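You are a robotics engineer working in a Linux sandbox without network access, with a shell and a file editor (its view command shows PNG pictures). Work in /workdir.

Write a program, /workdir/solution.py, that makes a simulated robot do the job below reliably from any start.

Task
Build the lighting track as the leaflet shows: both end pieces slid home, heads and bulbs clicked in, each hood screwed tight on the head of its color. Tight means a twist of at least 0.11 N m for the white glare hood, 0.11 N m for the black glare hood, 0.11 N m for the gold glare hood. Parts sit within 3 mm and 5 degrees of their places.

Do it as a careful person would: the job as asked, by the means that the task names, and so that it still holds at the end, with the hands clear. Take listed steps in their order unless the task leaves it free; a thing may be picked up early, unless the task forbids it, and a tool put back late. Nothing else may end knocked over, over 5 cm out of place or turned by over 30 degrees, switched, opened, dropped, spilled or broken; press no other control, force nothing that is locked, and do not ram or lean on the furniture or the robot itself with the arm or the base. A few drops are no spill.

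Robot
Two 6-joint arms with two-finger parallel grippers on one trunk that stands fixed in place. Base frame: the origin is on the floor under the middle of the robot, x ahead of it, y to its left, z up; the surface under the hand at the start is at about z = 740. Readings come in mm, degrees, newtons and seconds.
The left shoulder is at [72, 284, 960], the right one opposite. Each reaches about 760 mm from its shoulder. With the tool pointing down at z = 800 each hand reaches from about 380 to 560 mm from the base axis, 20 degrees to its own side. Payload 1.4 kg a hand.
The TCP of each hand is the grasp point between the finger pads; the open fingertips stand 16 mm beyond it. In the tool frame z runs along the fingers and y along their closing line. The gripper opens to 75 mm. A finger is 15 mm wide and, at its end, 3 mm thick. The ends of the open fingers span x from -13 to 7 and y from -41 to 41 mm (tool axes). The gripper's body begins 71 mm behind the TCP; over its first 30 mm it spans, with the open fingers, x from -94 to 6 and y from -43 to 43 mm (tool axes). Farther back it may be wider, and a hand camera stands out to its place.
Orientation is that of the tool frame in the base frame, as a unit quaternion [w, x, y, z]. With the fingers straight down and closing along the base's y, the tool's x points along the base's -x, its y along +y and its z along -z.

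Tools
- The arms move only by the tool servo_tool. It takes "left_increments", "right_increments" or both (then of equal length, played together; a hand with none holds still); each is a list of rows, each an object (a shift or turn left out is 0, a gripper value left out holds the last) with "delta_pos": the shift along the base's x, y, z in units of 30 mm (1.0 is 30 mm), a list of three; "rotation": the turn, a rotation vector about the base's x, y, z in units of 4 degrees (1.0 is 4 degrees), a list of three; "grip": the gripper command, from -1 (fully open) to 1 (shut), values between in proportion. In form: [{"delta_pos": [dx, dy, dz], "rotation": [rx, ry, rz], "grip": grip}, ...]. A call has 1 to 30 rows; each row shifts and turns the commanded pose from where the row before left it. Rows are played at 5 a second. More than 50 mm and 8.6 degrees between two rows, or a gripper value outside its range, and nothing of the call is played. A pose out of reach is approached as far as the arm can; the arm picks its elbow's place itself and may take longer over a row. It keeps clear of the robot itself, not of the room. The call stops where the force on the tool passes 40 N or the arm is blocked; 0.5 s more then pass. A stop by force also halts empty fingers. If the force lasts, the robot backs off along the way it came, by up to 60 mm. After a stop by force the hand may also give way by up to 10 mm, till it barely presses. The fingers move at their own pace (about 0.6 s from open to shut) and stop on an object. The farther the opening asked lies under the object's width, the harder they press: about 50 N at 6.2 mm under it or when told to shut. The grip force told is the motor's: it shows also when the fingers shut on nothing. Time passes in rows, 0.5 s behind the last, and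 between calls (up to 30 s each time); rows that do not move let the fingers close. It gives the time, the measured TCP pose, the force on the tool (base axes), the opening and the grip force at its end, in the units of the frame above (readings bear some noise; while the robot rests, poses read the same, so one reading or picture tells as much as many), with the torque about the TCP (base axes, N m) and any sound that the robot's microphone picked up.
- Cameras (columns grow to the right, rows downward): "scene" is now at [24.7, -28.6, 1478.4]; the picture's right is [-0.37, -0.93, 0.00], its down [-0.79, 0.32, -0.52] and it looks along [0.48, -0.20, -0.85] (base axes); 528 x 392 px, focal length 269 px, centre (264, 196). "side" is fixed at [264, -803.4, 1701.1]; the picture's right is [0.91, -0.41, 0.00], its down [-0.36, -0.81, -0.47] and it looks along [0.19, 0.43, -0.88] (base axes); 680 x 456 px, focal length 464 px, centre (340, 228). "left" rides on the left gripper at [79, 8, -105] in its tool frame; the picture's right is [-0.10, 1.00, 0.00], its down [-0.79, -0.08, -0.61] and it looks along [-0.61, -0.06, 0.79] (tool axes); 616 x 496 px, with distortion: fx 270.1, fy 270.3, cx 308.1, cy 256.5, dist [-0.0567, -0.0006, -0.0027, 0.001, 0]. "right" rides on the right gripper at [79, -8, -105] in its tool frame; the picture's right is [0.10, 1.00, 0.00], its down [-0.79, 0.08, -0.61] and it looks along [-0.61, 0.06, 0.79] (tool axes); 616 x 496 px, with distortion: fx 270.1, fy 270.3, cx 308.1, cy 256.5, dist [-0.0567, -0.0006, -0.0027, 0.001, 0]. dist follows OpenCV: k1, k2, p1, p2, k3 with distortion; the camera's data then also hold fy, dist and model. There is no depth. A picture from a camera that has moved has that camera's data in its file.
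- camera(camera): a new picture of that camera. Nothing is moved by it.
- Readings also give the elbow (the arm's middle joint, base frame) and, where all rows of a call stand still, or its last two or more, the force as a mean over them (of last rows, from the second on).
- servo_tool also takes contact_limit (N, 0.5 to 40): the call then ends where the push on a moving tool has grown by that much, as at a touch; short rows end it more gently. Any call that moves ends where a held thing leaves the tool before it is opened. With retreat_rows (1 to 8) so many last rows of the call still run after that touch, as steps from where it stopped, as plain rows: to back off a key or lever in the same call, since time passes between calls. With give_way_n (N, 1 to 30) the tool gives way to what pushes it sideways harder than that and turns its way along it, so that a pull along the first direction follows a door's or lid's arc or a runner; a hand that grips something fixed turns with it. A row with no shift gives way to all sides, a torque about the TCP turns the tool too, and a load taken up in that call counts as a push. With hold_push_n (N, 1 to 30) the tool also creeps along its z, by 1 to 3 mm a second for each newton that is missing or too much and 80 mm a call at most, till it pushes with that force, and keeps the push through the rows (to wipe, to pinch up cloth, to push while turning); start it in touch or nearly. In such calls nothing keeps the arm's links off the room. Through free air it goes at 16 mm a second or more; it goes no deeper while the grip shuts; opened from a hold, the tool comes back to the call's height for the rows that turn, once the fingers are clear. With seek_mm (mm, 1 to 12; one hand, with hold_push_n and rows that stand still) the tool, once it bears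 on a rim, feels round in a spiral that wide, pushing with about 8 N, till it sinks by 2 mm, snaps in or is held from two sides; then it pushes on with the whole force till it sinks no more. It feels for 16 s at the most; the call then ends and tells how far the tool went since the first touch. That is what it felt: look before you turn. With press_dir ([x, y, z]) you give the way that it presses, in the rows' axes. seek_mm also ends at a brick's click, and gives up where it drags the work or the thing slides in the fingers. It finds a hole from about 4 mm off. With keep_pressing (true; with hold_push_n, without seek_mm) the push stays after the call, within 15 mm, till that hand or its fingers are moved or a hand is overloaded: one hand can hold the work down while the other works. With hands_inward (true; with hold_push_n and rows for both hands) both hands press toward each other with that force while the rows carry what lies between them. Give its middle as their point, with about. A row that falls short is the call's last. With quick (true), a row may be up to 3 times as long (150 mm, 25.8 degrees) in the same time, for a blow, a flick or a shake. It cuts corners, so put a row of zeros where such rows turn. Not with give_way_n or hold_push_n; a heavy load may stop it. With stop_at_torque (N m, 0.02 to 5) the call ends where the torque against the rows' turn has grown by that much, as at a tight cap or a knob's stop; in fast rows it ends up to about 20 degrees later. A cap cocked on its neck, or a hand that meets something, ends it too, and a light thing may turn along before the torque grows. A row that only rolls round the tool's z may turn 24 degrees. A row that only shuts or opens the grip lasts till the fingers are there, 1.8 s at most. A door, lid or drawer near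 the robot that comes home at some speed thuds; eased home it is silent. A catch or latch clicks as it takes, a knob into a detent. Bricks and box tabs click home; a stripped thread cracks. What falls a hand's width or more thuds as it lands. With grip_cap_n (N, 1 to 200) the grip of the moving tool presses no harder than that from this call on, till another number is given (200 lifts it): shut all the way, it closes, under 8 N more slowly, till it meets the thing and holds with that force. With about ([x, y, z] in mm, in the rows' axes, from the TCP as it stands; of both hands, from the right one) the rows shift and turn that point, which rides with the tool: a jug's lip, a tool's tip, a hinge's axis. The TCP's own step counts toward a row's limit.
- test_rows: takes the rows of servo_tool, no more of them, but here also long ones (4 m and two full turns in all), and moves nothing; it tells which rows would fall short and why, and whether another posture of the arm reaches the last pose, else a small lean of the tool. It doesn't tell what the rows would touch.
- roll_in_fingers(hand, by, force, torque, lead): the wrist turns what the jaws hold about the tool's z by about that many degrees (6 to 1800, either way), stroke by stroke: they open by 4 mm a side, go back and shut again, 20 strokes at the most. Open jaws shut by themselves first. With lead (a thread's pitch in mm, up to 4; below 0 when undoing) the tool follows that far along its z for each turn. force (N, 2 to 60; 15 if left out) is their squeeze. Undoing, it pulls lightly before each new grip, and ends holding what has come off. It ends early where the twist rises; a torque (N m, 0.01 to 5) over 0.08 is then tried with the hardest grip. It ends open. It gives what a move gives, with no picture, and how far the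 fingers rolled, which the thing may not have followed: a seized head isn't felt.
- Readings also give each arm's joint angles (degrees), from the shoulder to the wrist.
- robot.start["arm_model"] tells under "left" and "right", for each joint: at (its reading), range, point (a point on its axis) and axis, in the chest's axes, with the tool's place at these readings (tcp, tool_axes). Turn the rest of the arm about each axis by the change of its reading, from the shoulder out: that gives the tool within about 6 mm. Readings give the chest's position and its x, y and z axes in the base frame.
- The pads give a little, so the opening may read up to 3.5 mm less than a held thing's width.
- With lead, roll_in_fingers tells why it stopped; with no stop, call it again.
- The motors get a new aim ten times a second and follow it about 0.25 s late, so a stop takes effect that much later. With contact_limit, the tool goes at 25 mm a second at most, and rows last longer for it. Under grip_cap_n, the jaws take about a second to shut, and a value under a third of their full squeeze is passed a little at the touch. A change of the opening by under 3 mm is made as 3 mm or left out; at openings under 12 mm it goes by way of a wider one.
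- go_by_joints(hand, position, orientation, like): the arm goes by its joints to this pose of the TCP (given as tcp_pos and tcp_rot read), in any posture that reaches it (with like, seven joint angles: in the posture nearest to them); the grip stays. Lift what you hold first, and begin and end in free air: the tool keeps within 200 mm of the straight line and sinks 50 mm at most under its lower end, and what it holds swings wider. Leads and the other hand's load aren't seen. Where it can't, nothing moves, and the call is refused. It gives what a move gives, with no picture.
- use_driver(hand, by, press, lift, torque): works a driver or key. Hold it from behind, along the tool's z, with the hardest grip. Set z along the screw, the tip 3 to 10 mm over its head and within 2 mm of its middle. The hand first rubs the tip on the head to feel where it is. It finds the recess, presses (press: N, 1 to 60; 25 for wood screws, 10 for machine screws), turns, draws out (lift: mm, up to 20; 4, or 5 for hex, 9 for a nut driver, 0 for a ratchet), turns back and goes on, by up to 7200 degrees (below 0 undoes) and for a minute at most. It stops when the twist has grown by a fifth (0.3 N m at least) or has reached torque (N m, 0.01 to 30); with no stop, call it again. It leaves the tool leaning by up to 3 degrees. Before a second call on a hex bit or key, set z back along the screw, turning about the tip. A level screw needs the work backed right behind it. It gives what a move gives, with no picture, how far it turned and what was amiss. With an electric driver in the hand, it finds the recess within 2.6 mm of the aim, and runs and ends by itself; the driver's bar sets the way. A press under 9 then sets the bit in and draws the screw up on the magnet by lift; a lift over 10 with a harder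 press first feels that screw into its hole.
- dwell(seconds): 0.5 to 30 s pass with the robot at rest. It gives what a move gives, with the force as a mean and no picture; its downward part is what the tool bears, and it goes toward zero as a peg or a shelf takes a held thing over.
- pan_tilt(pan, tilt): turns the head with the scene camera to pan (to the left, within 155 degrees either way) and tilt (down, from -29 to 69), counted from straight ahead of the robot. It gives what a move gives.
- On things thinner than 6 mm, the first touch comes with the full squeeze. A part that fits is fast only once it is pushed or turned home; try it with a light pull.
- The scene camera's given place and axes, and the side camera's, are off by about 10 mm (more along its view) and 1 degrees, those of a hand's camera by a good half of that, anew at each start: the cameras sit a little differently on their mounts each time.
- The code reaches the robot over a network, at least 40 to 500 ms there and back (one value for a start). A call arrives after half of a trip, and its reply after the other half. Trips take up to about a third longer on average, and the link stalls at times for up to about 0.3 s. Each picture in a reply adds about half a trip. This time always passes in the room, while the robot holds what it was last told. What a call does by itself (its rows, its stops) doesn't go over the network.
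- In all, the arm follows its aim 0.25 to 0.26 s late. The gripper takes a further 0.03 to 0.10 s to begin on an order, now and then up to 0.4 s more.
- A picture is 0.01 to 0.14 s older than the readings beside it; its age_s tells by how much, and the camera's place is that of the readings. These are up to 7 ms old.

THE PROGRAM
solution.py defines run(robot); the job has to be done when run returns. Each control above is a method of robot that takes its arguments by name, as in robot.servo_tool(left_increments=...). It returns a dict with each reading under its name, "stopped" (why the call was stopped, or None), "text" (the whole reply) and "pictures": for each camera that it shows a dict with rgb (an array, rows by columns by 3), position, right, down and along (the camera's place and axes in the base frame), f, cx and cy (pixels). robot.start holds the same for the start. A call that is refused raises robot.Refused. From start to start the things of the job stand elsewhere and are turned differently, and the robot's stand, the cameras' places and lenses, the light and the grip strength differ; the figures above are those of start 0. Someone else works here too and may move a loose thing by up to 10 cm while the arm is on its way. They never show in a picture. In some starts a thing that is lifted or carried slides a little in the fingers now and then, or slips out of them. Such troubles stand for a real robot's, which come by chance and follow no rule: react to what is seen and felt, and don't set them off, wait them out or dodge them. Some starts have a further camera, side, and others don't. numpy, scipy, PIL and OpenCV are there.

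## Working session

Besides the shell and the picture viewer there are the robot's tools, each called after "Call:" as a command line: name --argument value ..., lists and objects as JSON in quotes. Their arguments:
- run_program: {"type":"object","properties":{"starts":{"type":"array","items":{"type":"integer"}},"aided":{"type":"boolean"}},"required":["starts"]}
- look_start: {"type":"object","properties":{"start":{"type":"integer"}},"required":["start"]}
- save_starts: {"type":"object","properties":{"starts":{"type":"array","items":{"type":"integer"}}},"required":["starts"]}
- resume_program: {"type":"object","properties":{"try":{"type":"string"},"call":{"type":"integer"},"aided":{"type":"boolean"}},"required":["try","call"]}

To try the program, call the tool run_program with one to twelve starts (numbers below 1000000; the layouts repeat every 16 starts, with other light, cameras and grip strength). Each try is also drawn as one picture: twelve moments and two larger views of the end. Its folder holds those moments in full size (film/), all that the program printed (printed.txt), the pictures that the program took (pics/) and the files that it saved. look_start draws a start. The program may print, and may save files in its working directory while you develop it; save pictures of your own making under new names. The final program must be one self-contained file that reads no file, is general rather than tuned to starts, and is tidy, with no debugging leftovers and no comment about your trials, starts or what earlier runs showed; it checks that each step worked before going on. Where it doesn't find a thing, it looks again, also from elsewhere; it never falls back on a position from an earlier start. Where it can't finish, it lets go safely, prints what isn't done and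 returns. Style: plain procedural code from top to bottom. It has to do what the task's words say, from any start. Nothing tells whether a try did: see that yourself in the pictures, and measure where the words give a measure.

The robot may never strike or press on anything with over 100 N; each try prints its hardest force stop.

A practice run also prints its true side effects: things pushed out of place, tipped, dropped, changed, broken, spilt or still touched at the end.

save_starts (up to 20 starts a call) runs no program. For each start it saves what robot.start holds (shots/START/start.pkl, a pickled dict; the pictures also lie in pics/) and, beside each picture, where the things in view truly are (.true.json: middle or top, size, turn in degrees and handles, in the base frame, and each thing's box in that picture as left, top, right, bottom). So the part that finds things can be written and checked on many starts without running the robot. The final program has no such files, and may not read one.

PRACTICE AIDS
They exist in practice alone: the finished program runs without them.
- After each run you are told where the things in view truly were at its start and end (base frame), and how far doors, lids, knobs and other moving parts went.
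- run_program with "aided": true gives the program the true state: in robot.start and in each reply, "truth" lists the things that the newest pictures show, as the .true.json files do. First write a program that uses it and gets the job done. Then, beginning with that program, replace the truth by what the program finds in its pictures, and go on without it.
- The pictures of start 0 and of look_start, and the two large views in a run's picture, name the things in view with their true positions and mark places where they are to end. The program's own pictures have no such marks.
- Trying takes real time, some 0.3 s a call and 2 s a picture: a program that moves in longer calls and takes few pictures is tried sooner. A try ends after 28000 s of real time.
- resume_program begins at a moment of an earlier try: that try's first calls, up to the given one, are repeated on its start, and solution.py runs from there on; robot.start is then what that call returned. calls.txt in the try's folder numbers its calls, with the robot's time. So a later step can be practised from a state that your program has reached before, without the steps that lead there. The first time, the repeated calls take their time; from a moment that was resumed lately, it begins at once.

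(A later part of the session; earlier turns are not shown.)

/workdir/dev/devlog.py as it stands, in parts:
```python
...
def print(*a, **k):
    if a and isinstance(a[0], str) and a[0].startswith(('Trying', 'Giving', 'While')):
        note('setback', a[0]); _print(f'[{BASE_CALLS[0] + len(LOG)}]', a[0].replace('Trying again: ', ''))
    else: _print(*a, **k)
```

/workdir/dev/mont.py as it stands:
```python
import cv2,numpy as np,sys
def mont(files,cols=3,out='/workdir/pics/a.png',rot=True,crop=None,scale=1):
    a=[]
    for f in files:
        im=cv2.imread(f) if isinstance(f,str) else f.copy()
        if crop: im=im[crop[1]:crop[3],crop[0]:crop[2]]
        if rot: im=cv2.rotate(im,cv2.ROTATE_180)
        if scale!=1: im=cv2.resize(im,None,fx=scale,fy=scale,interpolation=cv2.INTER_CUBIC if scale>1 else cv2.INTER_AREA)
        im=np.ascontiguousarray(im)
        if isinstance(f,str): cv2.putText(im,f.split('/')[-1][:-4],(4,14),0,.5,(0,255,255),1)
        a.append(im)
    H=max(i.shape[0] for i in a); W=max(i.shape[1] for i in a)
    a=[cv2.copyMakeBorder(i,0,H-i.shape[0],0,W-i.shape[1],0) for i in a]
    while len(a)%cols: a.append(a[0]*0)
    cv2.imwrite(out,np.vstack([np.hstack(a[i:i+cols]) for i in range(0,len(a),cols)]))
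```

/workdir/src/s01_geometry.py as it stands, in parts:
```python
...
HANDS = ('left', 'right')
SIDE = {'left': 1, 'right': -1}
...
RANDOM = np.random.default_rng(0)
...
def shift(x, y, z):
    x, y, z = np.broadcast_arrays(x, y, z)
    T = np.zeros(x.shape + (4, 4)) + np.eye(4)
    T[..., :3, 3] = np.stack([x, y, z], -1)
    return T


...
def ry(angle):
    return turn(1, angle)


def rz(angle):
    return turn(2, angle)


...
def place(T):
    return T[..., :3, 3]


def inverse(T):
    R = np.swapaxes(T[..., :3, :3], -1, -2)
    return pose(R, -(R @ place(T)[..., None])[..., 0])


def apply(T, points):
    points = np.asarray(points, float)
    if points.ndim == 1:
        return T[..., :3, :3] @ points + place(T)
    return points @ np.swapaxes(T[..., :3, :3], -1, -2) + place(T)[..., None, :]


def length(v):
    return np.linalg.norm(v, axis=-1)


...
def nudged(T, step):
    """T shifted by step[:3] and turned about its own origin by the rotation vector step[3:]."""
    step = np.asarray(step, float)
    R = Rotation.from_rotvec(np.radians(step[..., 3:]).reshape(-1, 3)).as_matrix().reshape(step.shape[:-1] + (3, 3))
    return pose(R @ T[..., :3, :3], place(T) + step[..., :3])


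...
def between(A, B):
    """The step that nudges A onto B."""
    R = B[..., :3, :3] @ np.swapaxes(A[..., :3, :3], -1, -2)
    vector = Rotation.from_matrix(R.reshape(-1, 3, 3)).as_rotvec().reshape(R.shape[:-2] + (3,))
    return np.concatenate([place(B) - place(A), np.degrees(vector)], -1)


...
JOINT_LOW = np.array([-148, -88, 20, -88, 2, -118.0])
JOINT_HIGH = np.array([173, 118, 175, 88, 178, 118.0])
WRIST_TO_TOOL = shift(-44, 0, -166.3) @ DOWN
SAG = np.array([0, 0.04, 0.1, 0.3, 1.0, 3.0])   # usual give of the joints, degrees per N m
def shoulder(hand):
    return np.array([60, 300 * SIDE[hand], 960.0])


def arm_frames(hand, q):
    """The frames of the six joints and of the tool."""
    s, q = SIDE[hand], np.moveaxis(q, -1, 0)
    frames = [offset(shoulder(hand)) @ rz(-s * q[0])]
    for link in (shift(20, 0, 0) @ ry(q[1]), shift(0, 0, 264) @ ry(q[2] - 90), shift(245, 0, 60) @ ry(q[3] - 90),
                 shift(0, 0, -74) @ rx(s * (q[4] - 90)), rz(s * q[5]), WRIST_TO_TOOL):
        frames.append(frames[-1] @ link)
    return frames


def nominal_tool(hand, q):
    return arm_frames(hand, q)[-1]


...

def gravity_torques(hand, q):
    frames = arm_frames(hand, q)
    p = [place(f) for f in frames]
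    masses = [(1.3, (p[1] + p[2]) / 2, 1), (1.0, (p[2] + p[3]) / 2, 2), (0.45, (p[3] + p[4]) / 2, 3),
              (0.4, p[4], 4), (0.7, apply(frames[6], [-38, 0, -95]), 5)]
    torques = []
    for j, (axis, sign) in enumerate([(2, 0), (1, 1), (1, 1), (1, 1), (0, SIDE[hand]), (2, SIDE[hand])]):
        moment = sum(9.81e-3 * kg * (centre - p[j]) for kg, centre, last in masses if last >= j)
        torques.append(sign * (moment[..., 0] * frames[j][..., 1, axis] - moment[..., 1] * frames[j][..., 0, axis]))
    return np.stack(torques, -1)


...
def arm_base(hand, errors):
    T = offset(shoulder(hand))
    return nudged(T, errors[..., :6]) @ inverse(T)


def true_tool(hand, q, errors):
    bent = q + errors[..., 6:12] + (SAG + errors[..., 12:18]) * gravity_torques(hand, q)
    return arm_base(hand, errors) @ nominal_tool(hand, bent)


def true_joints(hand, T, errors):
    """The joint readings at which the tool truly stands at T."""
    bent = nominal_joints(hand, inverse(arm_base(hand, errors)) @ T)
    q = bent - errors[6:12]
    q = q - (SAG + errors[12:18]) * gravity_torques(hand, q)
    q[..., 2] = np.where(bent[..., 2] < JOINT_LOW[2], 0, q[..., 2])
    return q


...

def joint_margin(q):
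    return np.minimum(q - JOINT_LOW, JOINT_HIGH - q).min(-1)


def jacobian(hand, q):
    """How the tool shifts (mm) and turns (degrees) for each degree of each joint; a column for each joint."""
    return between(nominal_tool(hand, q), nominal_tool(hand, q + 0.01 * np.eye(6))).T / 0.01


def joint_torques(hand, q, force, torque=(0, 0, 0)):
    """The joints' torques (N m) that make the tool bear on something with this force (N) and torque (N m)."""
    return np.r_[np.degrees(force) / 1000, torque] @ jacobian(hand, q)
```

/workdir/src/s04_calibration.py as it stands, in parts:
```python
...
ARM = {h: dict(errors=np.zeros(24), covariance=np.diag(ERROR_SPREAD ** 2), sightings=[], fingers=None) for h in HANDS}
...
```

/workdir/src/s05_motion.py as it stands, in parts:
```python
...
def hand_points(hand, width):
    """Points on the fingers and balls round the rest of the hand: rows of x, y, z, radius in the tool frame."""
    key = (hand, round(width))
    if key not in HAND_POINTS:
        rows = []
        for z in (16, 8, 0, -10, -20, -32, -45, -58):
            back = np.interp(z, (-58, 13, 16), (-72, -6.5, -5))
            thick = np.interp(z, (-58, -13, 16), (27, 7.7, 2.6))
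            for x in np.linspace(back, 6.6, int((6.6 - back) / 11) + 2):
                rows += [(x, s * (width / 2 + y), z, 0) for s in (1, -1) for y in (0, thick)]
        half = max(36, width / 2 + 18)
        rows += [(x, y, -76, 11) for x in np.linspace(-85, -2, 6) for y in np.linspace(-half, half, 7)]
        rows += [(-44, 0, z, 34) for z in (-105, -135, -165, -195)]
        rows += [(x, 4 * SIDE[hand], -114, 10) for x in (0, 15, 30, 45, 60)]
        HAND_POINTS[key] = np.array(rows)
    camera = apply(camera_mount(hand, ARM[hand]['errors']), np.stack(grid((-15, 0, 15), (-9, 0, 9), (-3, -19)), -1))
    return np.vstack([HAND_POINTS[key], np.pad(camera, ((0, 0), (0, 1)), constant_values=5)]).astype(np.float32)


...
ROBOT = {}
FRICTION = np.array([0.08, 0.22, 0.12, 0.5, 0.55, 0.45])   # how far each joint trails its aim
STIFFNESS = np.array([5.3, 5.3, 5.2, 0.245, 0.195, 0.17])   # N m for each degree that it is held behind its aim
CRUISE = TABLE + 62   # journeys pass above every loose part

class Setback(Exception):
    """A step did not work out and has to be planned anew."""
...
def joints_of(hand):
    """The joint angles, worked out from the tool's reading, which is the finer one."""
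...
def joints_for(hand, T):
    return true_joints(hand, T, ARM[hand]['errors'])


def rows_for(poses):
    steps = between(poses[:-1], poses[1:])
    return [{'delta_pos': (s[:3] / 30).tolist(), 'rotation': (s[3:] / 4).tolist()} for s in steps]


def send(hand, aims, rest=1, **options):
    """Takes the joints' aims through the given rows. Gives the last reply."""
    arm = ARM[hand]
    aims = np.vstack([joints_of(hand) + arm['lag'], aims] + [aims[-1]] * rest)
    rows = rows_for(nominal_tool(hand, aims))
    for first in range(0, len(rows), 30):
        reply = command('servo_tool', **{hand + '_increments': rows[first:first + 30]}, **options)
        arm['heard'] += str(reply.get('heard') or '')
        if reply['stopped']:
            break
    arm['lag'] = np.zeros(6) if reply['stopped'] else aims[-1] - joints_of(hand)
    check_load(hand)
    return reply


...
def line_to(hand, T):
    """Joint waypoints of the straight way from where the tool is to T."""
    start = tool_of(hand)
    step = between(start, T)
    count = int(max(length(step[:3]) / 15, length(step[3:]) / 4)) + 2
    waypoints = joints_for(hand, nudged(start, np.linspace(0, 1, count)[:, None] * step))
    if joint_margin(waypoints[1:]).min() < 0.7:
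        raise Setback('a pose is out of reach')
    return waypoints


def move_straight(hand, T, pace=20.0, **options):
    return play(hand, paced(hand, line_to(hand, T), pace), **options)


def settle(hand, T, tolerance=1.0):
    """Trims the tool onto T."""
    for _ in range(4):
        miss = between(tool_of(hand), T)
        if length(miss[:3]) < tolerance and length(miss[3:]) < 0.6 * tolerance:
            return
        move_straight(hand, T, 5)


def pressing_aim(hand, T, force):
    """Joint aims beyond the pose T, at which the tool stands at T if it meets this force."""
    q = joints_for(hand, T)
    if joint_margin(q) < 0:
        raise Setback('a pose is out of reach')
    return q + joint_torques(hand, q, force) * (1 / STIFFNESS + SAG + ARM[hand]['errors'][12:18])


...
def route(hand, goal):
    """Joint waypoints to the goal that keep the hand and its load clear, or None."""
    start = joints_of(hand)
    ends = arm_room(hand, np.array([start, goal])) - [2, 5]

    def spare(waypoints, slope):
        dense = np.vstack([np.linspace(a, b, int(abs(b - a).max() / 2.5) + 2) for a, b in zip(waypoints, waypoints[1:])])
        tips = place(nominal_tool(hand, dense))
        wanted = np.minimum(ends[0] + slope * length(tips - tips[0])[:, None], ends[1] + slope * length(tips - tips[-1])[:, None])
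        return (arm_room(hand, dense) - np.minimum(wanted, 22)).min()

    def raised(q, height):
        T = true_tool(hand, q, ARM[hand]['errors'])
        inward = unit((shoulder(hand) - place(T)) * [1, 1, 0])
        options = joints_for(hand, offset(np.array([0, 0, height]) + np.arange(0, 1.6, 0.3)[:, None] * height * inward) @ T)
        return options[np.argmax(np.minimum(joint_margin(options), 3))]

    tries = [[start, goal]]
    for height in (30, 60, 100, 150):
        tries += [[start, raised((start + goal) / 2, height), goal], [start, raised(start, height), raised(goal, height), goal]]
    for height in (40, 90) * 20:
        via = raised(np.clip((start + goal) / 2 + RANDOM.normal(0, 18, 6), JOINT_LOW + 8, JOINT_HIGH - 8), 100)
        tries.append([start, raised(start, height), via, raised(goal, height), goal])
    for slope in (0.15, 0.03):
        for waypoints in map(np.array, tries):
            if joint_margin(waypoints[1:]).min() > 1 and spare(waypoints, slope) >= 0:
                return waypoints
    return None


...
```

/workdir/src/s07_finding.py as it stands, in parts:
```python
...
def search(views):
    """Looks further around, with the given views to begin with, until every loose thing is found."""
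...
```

```bash
cd /workdir && cat dev/lib.py dev/t15.py dev/t29.py dev/t32.py dev/t35.py dev/t28.py dev/tru.py; ls runs; git status 2>/dev/null | head -3; cp -r src src_026
```

```text
import pickle,sys,time,glob,json
sys.path.insert(0,'/workdir/dev')
for _f in sorted(glob.glob('/workdir/src/s[0-9]*.py')): exec(compile(open(_f).read(),_f,'exec'))
from mont import mont
np.set_printoptions(precision=2,suppress=True,linewidth=170)
def reset():
    THINGS.clear(); TABLE_COLOUR.clear()
    for h in HANDS: ARM[h].update(errors=np.zeros(24),covariance=np.diag(ERROR_SPREAD**2),sightings=[],fingers=None)
def old_views(run):
    log=pickle.load(open(f'/workdir/runs/{run}/log.pkl','rb')); V=[]; last=None
    for name,kw,rep in log:
        if 'left_tcp_pos' in rep: last=rep
        if name=='camera':
            h=kw['camera']; v=make_view(rep['pictures'][h],h); v['truth']=rep.get('truth'); v['rep']=last
            if h in HANDS: v.update(q=np.delete(last[h+'_joint angles'],2),width=last[h+'_width'])
            V.append(v)
    return V,log
def draw(v,things,scale=1.5,gain=1.4,others=None):
    im=cv2.resize(np.clip(v['rgb'][...,::-1]*gain,0,255).astype(np.uint8),None,fx=scale,fy=scale,interpolation=cv2.INTER_CUBIC)
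    for t in things:
        e=visible_edges(v,t['model'],t['T'],[o for o in things if o is not t])
        for p in e['pixels']: cv2.circle(im,tuple(np.round(((p+.5)*scale-.5)*8).astype(int)),5,(0,255,0),-1,cv2.LINE_AA,3)
    return im
def load_survey(run):
    D=pickle.load(open(f'/workdir/runs/{run}/log.pkl','rb')); E=D['extra']; reset()
    ARM.update(E['ARM']); THINGS.update(E['THINGS']); SCENE.update(E['SCENE']); TABLE_COLOUR.update(E['TC'])
    for t in THINGS.values(): t['model']=make_model(t['kind'],t['colour'])
    for v in E['views']+[E['head']]: sort_tones(v)
    return E['views'],E['head'],D
def truth_of(D):
    out={}
    for rep in [D['start']]+[r for _,_,r in D['log']]:
        for t in rep.get('truth') or []:
            key=t['name'] if 'spot' not in t['name'] else t['name']+str(round(t['centre'][0]/20))+str(round(t['centre'][1]/20))
            out[key]=t
    return list(out.values())
def compare(D,verbose=True):
    tr=[t for t in truth_of(D) if 'centre' in t]
    alias=lambda n:{'bulb':'spot bulb'}.get(n[:-2],n.replace(' head',' track head').replace(' hood',' glare hood') if 'block' not in n else n)
    P=[];out=[]
    for t in THINGS.values():
        if t['kind'] in('track',): continue
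        c=[u for u in tr if u['name']==alias(t['name'])]
        if t['T'] is None: out.append((t,None)); continue
        if not c: continue
        u=min(c,key=lambda u:length(np.array(u['centre'])-place(t['T']))); out.append((t,u))
        if t['kind']!='leaflet' and length(np.array(u['centre'])-place(t['T']))<60: P.append(np.r_[place(t['T']),u['centre']])
    P=np.array(P); f=lambda p:(apply(shift(p[0],p[1],0)@rz(p[2]),P[:,:3])-P[:,3:])[:,:2].ravel()
    p=least_squares(f,np.zeros(3),loss='soft_l1',f_scale=2).x; F=shift(p[0],p[1],0)@rz(p[2])
    for t,u in out:
        if u is None: print('   MISSING',t['name']); continue
        T=F@t['T']; e=place(T)-u['centre']; tilt=np.degrees(np.arccos(np.clip(T[2,2],-1,1))); yaw=np.degrees(np.arctan2(T[1,0],T[0,0])); d=t.get('dbg',{})
        dy=0 if t['kind'] in ROUND else (yaw-u['yaw']+90)%180-90 if 'block' in t['kind'] else (yaw-u['yaw']+180)%360-180
        bad=abs(e[1])>15 if t['kind']=='leaflet' else (length(e)>4.5 or abs(tilt-u['tilt'])>3 or abs(dy)>4 or d.get('support',0)<.55)
        if verbose or bad: print('  ','BAD' if bad else '   ',f"{t['name']:11s} e={e.round(1)} tilt {tilt:.0f}/{u['tilt']} dyaw {dy:.0f} sup {d.get('support',0):.2f} pur {d.get('purity',0):.2f} sc {d.get('score',0):.0f}")
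    return F
def load_found(s):
    import os
    f=f'/workdir/dev/found{s}.pkl'; V,H,D=load_survey(f'007_start{s}')
    if not os.path.exists(f):
        TABLE_COLOUR.clear()
        for v in V: sort_tones(v)
        find_leaflet(V); find_things(V); pickle.dump({n:t['T'] for n,t in THINGS.items()},open(f,'wb'))
    THINGS.clear(); add_things()
    for n,T in pickle.load(open(f,'rb')).items(): THINGS[n]['T']=T
    return V,H,D
ORDER=['power feed','end cap']+[c+' head' for c in COLOURS]+[f'bulb {i}' for i in (1,2,3)]+[c+' hood' for c in COLOURS]
exec(open('/workdir/dev/devlog.py').read()); np.set_printoptions(precision=2,suppress=True,linewidth=170)
def load_run(run):
    D=pickle.load(open(f'/workdir/runs/{run}/log.pkl','rb')); restore(None,D['state']); return D
def at_view(v):
    fat(v)
    for n,(T,f) in v['poses'].items(): THINGS[n].update(T=T,fitted=f)
    for h in HANDS: ARM[h].update(load=None,hold=None)
    if v['load']: ARM[v['camera']].update(load=THINGS[v['load']],hold=v['hold']); THINGS[v['load']]['T']=v['tool']@v['hold']
    sort_tones(v)
def show(V,cols=4,scale=.75,gain=1.4,overlay=True):
    ims=[]
    for v in V:
        at_view(v); im=draw(v,[t for t in known_things() if t['kind']!='leaflet'] if overlay else [],scale,gain); im=cv2.rotate(im,cv2.ROTATE_180); cv2.putText(im,f"{v['call']} {v['camera']}",(5,18),0,.6,(0,255,255),2); ims.append(im)
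    mont(ims,cols,rot=False)
def zoom(v,p,things=(),h=40,s=6,gain=1.3):
    c=project(v,p)[0]; c0=np.round(c).astype(int)-h
    M=np.float32([[s,0,-c0[0]*s+s/2-.5],[0,s,-c0[1]*s+s/2-.5]]); im=cv2.warpAffine(np.clip(v['rgb'][...,::-1]*gain,0,255).astype(np.uint8),M,(2*h*s,2*h*s),flags=cv2.INTER_CUBIC)
    for t in things:
        for q in visible_edges({**v,'clear':v['inside']},t['model'],t['T'],[o for o in things if o is not t])['pixels']: cv2.circle(im,tuple(np.round((q-c0+.5)*s-.5).astype(int)),1,(0,255,0),-1)
    return im
exec(open('/workdir/dev/lib.py').read())
for s in sys.argv[1:]:
    load_found(s); t0=time.time(); out=[]
    for n in ORDER:
        th=THINGS[n]; txt=n+':'
        for _ in range(6):
            try: t,leg=next_leg(th)
            except Setback as e:
                txt+=' FAIL(take %s, fit %s)'%([round(grasp_costs(h,th,th['T'][None],obstacles_for(h,th)).min(),1) for h in HANDS],[round(home_costs(h,th,obstacles_for(h,th)).min(),1) for h in HANDS]); break
            txt+=f" {'' if t is th else '['+t['name']+']'}{leg['hand'][0]}{leg['cost']:.0f}"
            if leg['rest'] is None: break
            t['T']=leg['rest']
        th.update(T=home_of(th),fitted=True); out.append(txt.replace('np.float64',''))
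    print('start',s,place(THINGS['track']['T'])[:2].round(),round(time.time()-t0),'s |',' | '.join(out),flush=True)
# errors of the estimated pose of the held part relative to its home, against the truth
exec(open('/workdir/dev/lib.py').read())
np.set_printoptions(precision=1,sign=' ')
def tname(n): return 'spot bulb' if n.startswith('bulb') and 'block' not in n else n.replace(' head',' track head').replace(' hood',' glare hood')
for run in sys.argv[2:]:
    D=load_run(run); final={}
    for _,_,r in D['log']:
        for t in r.get('truth') or []: final[t['name']]=t
    fe,ca=[np.array(final[n]['centre']) for n in ('power feed','end cap')]
    yaw=np.degrees(np.arctan2(-(fe-ca)[0],(fe-ca)[1])); TT=offset((fe*193.1+ca*210.2)/403.3*[1,1,0]+[0,0,740])@rz(yaw)
    F=TT@inverse(THINGS['track']['T'])
    for v in D['views']:
        if not v['load'] or sys.argv[1] not in v['load']: continue
        at_view(v); th=THINGS[v['load']]; home=nearest_home(th); h=v['camera']
        if length(place(home)-place(th['T']))>75: continue
        sup=measure_hold(h,v); C=local_shift(v,place(home)); T=F@inverse(C)@th['T']
        u=min([u for u in v['truth'] if u['name']==tname(th['name'])],key=lambda u:length(np.array(u['centre'])-place(T)))
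        e=place(T)-u['centre']; y=np.degrees(np.arctan2(T[1,0],T[0,0]))
        print(run[4:],v['call'],h[0],th['name'],'sup %.2f'%sup,'err',e,'dyaw %.0f'%((y-u['yaw']+90)%180-90),'tilt %.0f/%d'%(angle_between(T[:3,2],UP),u['tilt']),'shift',apply(C,place(home))-place(home),'up %.0f'%(place(T)[2]-place(home)[2]))
exec(open('/workdir/dev/lib.py').read())
def at_call(D,call):
    base=D['state']['call']-len(D['log'])
    ROBOT['reading']=[r for _,_,r in D['log'][:call-base] if 'left_tcp_pos' in r][-1]
    at_view([v for v in D['views'] if v['call']<=call][-1])
def who(h,q):
    arm=ARM[h]; T=true_tool(h,q,arm['errors'])[None]; out=[]
    for o in obstacles_for(h,arm['load']):
        a=room(T,hand_points(h,width_of(h)),[o],0)[0]; b=room((arm_base(h,arm['errors'])@arm_frames(h,q)[3])[None],np.array([[0,0,0,45.0],[0,0,-60,40]]),[o],0)[0]
        if min(a,b)<30: out.append(f"{o.get('name','chest')} {a:.0f}/{b:.0f}")
    return out
if __name__=='__main__':
    for run,call in eval(sys.argv[1]):
        D=load_run(run); at_call(D,call)
        for h in HANDS:
            q=joints_of(h); goal=nominal_joints(h, shift(150, 580 * SIDE[h], 1010) @ rz(72 * SIDE[h]) @ DOWN)
            print(run,call,h,q.round(),place(tool_of(h)).round(),arm_room(h,q[None]),who(h,q),'route',route(h,goal) is not None)
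# all inspections against the truth
exec(open('/workdir/dev/lib.py').read()); exec(open('/workdir/dev/tru.py').read())
np.set_printoptions(precision=1,sign=' ')
for run in sys.argv[1:]:
    D=load_run(run); F=truth_frame(D); legs=[n for n in D['notes'] if n[1]=='leg']; seen=set()
    for n,nx in zip(legs,legs[1:]+[(1e9,)]):
        for v in [v for v in D['views'] if n[0]<v['call']<=nx[0]][:2]:
            if v['load'] or v['poses'][n[2]][0] is None or v['camera']!=n[3]: continue
            at_view(v); th=THINGS[n[2]]
            if entered(th): continue
            flat = np.allclose(levelled(th, shift(0, 0, 1) @ th['T']), th['T'], atol=0.2)
            fit=close_fit(v,th,th['T'],spring(4,4,1.5,.7,.7,5) if flat else spring(4,4,2,3,3,4),known_things(th))
            u=truth_near(v,th,F@th['T'])
            if not u: print(run,v['call'],'no truth',th['name'],round(fit['support'],2),round(fit['purity'],2)); continue
            e0,e1=[place(F@T)-u['centre'] for T in (th['T'],fit['T'])]
            if fit['support']<.62 or fit['purity']<.6 or length(e1)>4.5: print(run[4:],v['call'],n[3][0],n[2],'lean %.0f sup %.2f pur %.2f'%(n[6],fit['support'],fit['purity']),'before',e0,'after',e1,'flat' if flat else '')
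import pickle,sys,glob,numpy as np
for f in sorted(glob.glob(f'/workdir/runs/{sys.argv[1]}*/log.pkl')):
    D=pickle.load(open(f,'rb')); out=''
    for n in D['notes']:
        if n[1]=='leg': out+=f"\n{f.split('/')[3][4:]} [{n[0]}] {n[2]} {n[3][0]} lean{n[6]:.0f}{' aside' if n[5] else ''}:"
        elif n[1]=='tap': out+=f" T{n[2][2]:.1f}"
        elif n[1]=='press': out+=f" {n[2]}:{n[3][2]:.1f}{'*' if 'snap' in n[4] else ''}"
        elif n[1]=='slide': out+=f" {n[2]}:{abs(n[3][1]):.1f}"
        elif n[1]=='seat': out+=f" SEAT{np.round(n[4][:3],1)}"
        elif n[1]=='setback': out+=' !'+n[2][14:44]
    print('\n'.join(l for l in out.split('\n') if (' T' in l or 'SEAT' in l)))
def tname(n): return 'spot bulb' if n.startswith('bulb') and 'block' not in n else n if 'block' in n else n.replace(' head',' track head').replace(' hood',' glare hood')
def truth_frame(D):
    final={}
    for _,_,r in D['log']:
        for t in r.get('truth') or []: final[t['name']]=t
    fe,ca=[np.array(final[n]['centre']) for n in ('power feed','end cap')]
    yaw=np.degrees(np.arctan2(-(fe-ca)[0],(fe-ca)[1])); TT=offset((fe*193.1+ca*210.2)/403.3*[1,1,0]+[0,0,740])@rz(yaw)
    return TT@inverse(THINGS['track']['T'])
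def truth_near(v,th,T):
    c=[u for u in v['truth'] if u['name']==tname(th['name'])]
    return min(c,key=lambda u:length(np.array(u['centre'])-place(T))) if c else None
002_start3
003_start3
004_start3
005_start19
005_start3
005_start6
006_start3
007_start0
007_start1
007_start10
007_start11
007_start12
007_start13
007_start2
007_start4
007_start5
007_start7
007_start8
007_start9
008_start10
009_start10
010_start10
011_start10
012_start10
013_start10
014_start10
015_start10
016_start10
017_start10
018_start10
019_start10
020_start10
021_start10
022_start10
023_start10
024_start10
025_start10
026_start0
026_start1
026_start14
026_start2
026_start3
026_start6
```

```bash
cd /workdir && cat > dev/ed.py <<'EOF'
def edit(path, *pairs):
    path = __import__('glob').glob(f'/workdir/src/{path}*.py')[0]
    s = open(path).read()
    for old, new in zip(pairs[::2], pairs[1::2]):
        assert s.count(old) == 1, (path, s.count(old), old[:80])
        s = s.replace(old, new)
    open(path, 'w').write(s)
def redefine(path, name, text):
    import re
    path = __import__('glob').glob(f'/workdir/src/{path}*.py')[0]
    s = open(path).read()
    m = re.search(r'^def ' + name + r'\(.*?(?=\n\n\n|\n*\Z)', s, re.S | re.M)
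    assert m, name
    new = text.strip('\n')
    s = s[:m.start()] + new + s[m.end():] if new else s[:m.start()].rstrip('\n') + s[m.end():]
    open(path, 'w').write(s)
EOF
cat > /tmp/e.py <<'EOF'
exec(open('/workdir/dev/ed.py').read())
edit('s01', '''WRIST_TO_TOOL = shift''', '''UPPER_ARM, FOREARM, CRANK = 264.0, np.hypot(245, 60), np.degrees(np.arctan2(60, 245))
WRIST_TO_TOOL = shift''',
'''shift(0, 0, 264) @ ry(q[2] - 90)''', '''shift(0, 0, UPPER_ARM) @ ry(q[2] - 90)''')
redefine('s01', 'nominal_joints', '''
def stretch(elbow):
    """The distance from the shoulder's joint to the wrist's at this angle of the elbow."""
    return np.sqrt(UPPER_ARM ** 2 + FOREARM ** 2 + 2 * UPPER_ARM * FOREARM * np.cos(np.radians(elbow - CRANK)))


def nominal_joints(hand, T):
    """Joint angles for a tool pose; each millimetre out of reach takes the elbow a degree below its range."""
    s, W = SIDE[hand], T @ inverse(WRIST_TO_TOOL)
    w = place(W) - shoulder(hand)
    swing = np.degrees(np.arctan2(w[..., 1], w[..., 0]))
    M = rz(-swing) @ W
    pitch = np.arctan2(M[..., 0, 2], M[..., 2, 2])
    out = np.hypot(w[..., 0], w[..., 1]) - 20 + 74 * np.sin(pitch)
    up = w[..., 2] + 74 * np.cos(pitch)
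    reach = np.minimum(np.hypot(out, up), stretch(JOINT_LOW[2]))
    bend = np.arccos(np.clip((reach ** 2 - UPPER_ARM ** 2 - FOREARM ** 2) / (2 * UPPER_ARM * FOREARM), -1, 1))
    upper = np.degrees(np.arctan2(out, up) - np.arctan2(FOREARM * np.sin(bend), UPPER_ARM + FOREARM * np.cos(bend)))
    elbow = np.degrees(bend) + CRANK
    return np.stack([-s * swing, upper, elbow + reach - np.hypot(out, up), np.degrees(pitch) + 180 - upper - elbow,
                     90 + s * np.degrees(np.arcsin(np.clip(-M[..., 1, 2], -1, 1))),
                     s * np.degrees(np.arctan2(M[..., 1, 0], M[..., 1, 1]))], -1)
''')
redefine('s01', 'gravity_torques', '''
def joint_axes(hand, frames):
    s = SIDE[hand]
    return [sign * frame[..., :3, axis] for frame, axis, sign in zip(frames, (2, 1, 1, 1, 0, 2), (-s, 1, 1, 1, s, s))]


def gravity_torques(hand, q):
    frames = arm_frames(hand, q)
    p = [place(f) for f in frames]
    masses = [(1.3, (p[1] + p[2]) / 2, 1), (1.0, (p[2] + p[3]) / 2, 2), (0.45, (p[3] + p[4]) / 2, 3),
              (0.4, p[4], 4), (0.7, apply(frames[6], [-38, 0, -95]), 5)]
    torques = []
    for j, axis in enumerate(joint_axes(hand, frames)):
        moment = sum(9.81e-3 * kg * (centre - p[j]) for kg, centre, last in masses if last >= j)
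        torques.append(moment[..., 0] * axis[..., 1] - moment[..., 1] * axis[..., 0])
    return np.stack(torques, -1)


def joint_torques(hand, q, force):
    """The joints' torques (N m) that make the tool bear on something with this force (N)."""
    frames = arm_frames(hand, q)
    return np.stack([(np.cross(place(frames[6]) - place(frame), force) * axis).sum(-1) / 1000
                     for frame, axis in zip(frames, joint_axes(hand, frames))], -1)
''')
redefine('s01', 'true_joints', '''
def true_joints(hand, T, errors):
    """The joint readings at which the tool truly stands at T."""
    q = nominal_joints(hand, inverse(arm_base(hand, errors)) @ T) - errors[6:12]
    return q - (SAG + errors[12:18]) * gravity_torques(hand, within_limits(q))
''')
redefine('s01', 'joint_margin', '''
def joint_margin(q):
    """How far the joints are from their limits; a nearly stretched elbow counts by the reach that is left."""
    reach_left = stretch(JOINT_LOW[2]) - stretch(np.maximum(q[..., 2], JOINT_LOW[2]))
    return np.minimum(np.minimum(q - JOINT_LOW, JOINT_HIGH - q).min(-1), reach_left / 1.2)


def within_limits(q, margin=0.5):
    return np.clip(q, JOINT_LOW + margin, JOINT_HIGH - margin)
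''')
redefine('s01', 'jacobian', '')
s=open('/workdir/src/s01_geometry.py').read()
i=s.rindex('\n\n\ndef joint_torques'); open('/workdir/src/s01_geometry.py','w').write(s[:i]+'\n')

edit('s05', '''        half = max(36, width / 2 + 18)
''', '''        rows += [(x, s * (width / 2 + y), -58, 3) for x in (-81, -70) for s in (1, -1) for y in (3, 26)]
        half = max(36, width / 2 + 18)
''',
'''STIFFNESS = np.array([5.3, 5.3, 5.2, 0.245, 0.195, 0.17])   # N m for each degree that it is held behind its aim
''', '''STIFFNESS = np.array([5.3, 5.3, 5.2, 0.215, 0.195, 0.17])   # N m for each degree that it is held behind its aim
MOST_LAG = 19.5       # a joint that is held farther behind counts as blocked
''',
'''    aims = np.vstack([joints_of(hand) + arm['lag'], aims] + [aims[-1]] * rest)
''', '''    aims = np.vstack([joints_of(hand) + arm['lag'], within_limits(np.vstack([aims] + [aims[-1]] * rest))])
''',
'''def rows_for(poses):''', '''def reachable(hand, T):
    """Joint angles within their limits that give the pose, or all but give it."""
    q = within_limits(joints_for(hand, T))
    if length(place(true_tool(hand, q, ARM[hand]['errors'])) - place(T)).max() > 8:
        raise Setback('a pose is out of reach')
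    return q


def rows_for(poses):''',
'''    waypoints = joints_for(hand, nudged(start, np.linspace(0, 1, count)[:, None] * step))
    if joint_margin(waypoints[1:]).min() < 0.7:
        raise Setback('a pose is out of reach')
    return waypoints
''', '''    return np.vstack([joints_of(hand), reachable(hand, nudged(start, np.linspace(0, 1, count)[1:, None] * step))])
''',
'''            return
        move_straight(hand, T, 5)
''', '''            return
        force = ROBOT['reading'][hand + '_contact_force']
        if force[2] > 15 or length(force) > 24:
            raise Setback('the hand has met something')
        move_straight(hand, T, 5)
''',
'''    q = joints_for(hand, T)
    if joint_margin(q) < 0:
        raise Setback('a pose is out of reach')
    return q + joint_torques(hand, q, force) * (1 / STIFFNESS + SAG + ARM[hand]['errors'][12:18])
''', '''    q = reachable(hand, T)
    torques = joint_torques(hand, q, force)
    torques /= max(abs(torques / STIFFNESS).max() / MOST_LAG, 1)
    return q + torques * (1 / STIFFNESS + SAG + ARM[hand]['errors'][12:18])
''',
'''        return options[np.argmax(np.minimum(joint_margin(options), 3))]
''', '''        return within_limits(options[np.argmax(np.minimum(joint_margin(options), 3))], 3)
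''',
'''        tries += [[start, raised((start + goal) / 2, height), goal], [start, raised(start, height), raised(goal, height), goal]]
''', '''        first, middle, last = (raised(q, height) for q in (start, (start + goal) / 2, goal))
        tries += [[start, *vias, goal] for vias in ([middle], [first], [last], [first, last])]
''',
'''        via = raised(np.clip((start + goal) / 2 + RANDOM.normal(0, 18, 6), JOINT_LOW + 8, JOINT_HIGH - 8), 100)
''', '''        via = raised(within_limits((start + goal) / 2 + RANDOM.normal(0, 18, 6), 8), 100)
''',
'''    for slope in (0.15, 0.03):
        for waypoints in map(np.array, tries):
            if joint_margin(waypoints[1:]).min() > 1 and spare(waypoints, slope) >= 0:
''', '''    for slope in (0.15, 0.03, 0):
        for waypoints in map(np.array, tries):
            if spare(waypoints, slope) >= 0:
''')
EOF
python /tmp/e.py && tail -30 src/s01*.py && cat > /tmp/t.py <<'EOF'
exec(open('/workdir/dev/lib.py').read())
q=RANDOM.uniform(JOINT_LOW,JOINT_HIGH,(5,6)); q[:,1]=abs(q[:,1])*.3; q[:,2]=[25,40,60,90,120]
for h in HANDS:
    print(abs(nominal_joints(h,nominal_tool(h,q))-q).max())
    J=between(nominal_tool(h, q[0]), nominal_tool(h, q[0] + 0.01 * np.eye(6))).T / 0.01
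    f=np.array([3,-5,7.]); print(np.r_[np.degrees(f)/1000,0,0,0]@J, joint_torques(h,q,f)[0])
    new=gravity_torques(h,q); ns={}; exec(open('/workdir/src_026/s01_geometry.py').read(),ns); print(abs(ns['gravity_torques'](h,q)-new).max())
EOF
OMP_NUM_THREADS=1 python /tmp/t.py
```

```text
def arm_base(hand, errors):
    T = offset(shoulder(hand))
    return nudged(T, errors[..., :6]) @ inverse(T)


def true_tool(hand, q, errors):
    bent = q + errors[..., 6:12] + (SAG + errors[..., 12:18]) * gravity_torques(hand, q)
    return arm_base(hand, errors) @ nominal_tool(hand, bent)


def true_joints(hand, T, errors):
    """The joint readings at which the tool truly stands at T."""
    q = nominal_joints(hand, inverse(arm_base(hand, errors)) @ T) - errors[6:12]
    return q - (SAG + errors[12:18]) * gravity_torques(hand, within_limits(q))


def camera_mount(hand, errors):
    s = SIDE[hand]
    axes = [[-0.0975 * s, -0.7885, -0.6073], [0.9952, -0.0772 * s, -0.0595 * s], [0, -0.6102, 0.7922]]
    return nudged(pose(Rotation.from_matrix(axes).as_matrix(), [78.9, 8 * s, -104.5]), errors[..., 18:24])


def joint_margin(q):
    """How far the joints are from their limits; a nearly stretched elbow counts by the reach that is left."""
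    reach_left = stretch(JOINT_LOW[2]) - stretch(np.maximum(q[..., 2], JOINT_LOW[2]))
    return np.minimum(np.minimum(q - JOINT_LOW, JOINT_HIGH - q).min(-1), reach_left / 1.2)


def within_limits(q, margin=0.5):
    return np.clip(q, JOINT_LOW + margin, JOINT_HIGH - margin)
360.0
[ 0.65  3.81  2.61  1.87 -0.03 -0.4 ] [ 0.65  3.81  2.61  1.87 -0.03 -0.4 ]
0.0
360.0
[-0.25 -1.38 -0.41  0.81 -0.02 -0.18] [-0.25 -1.38 -0.41  0.81 -0.02 -0.18]
0.0
```

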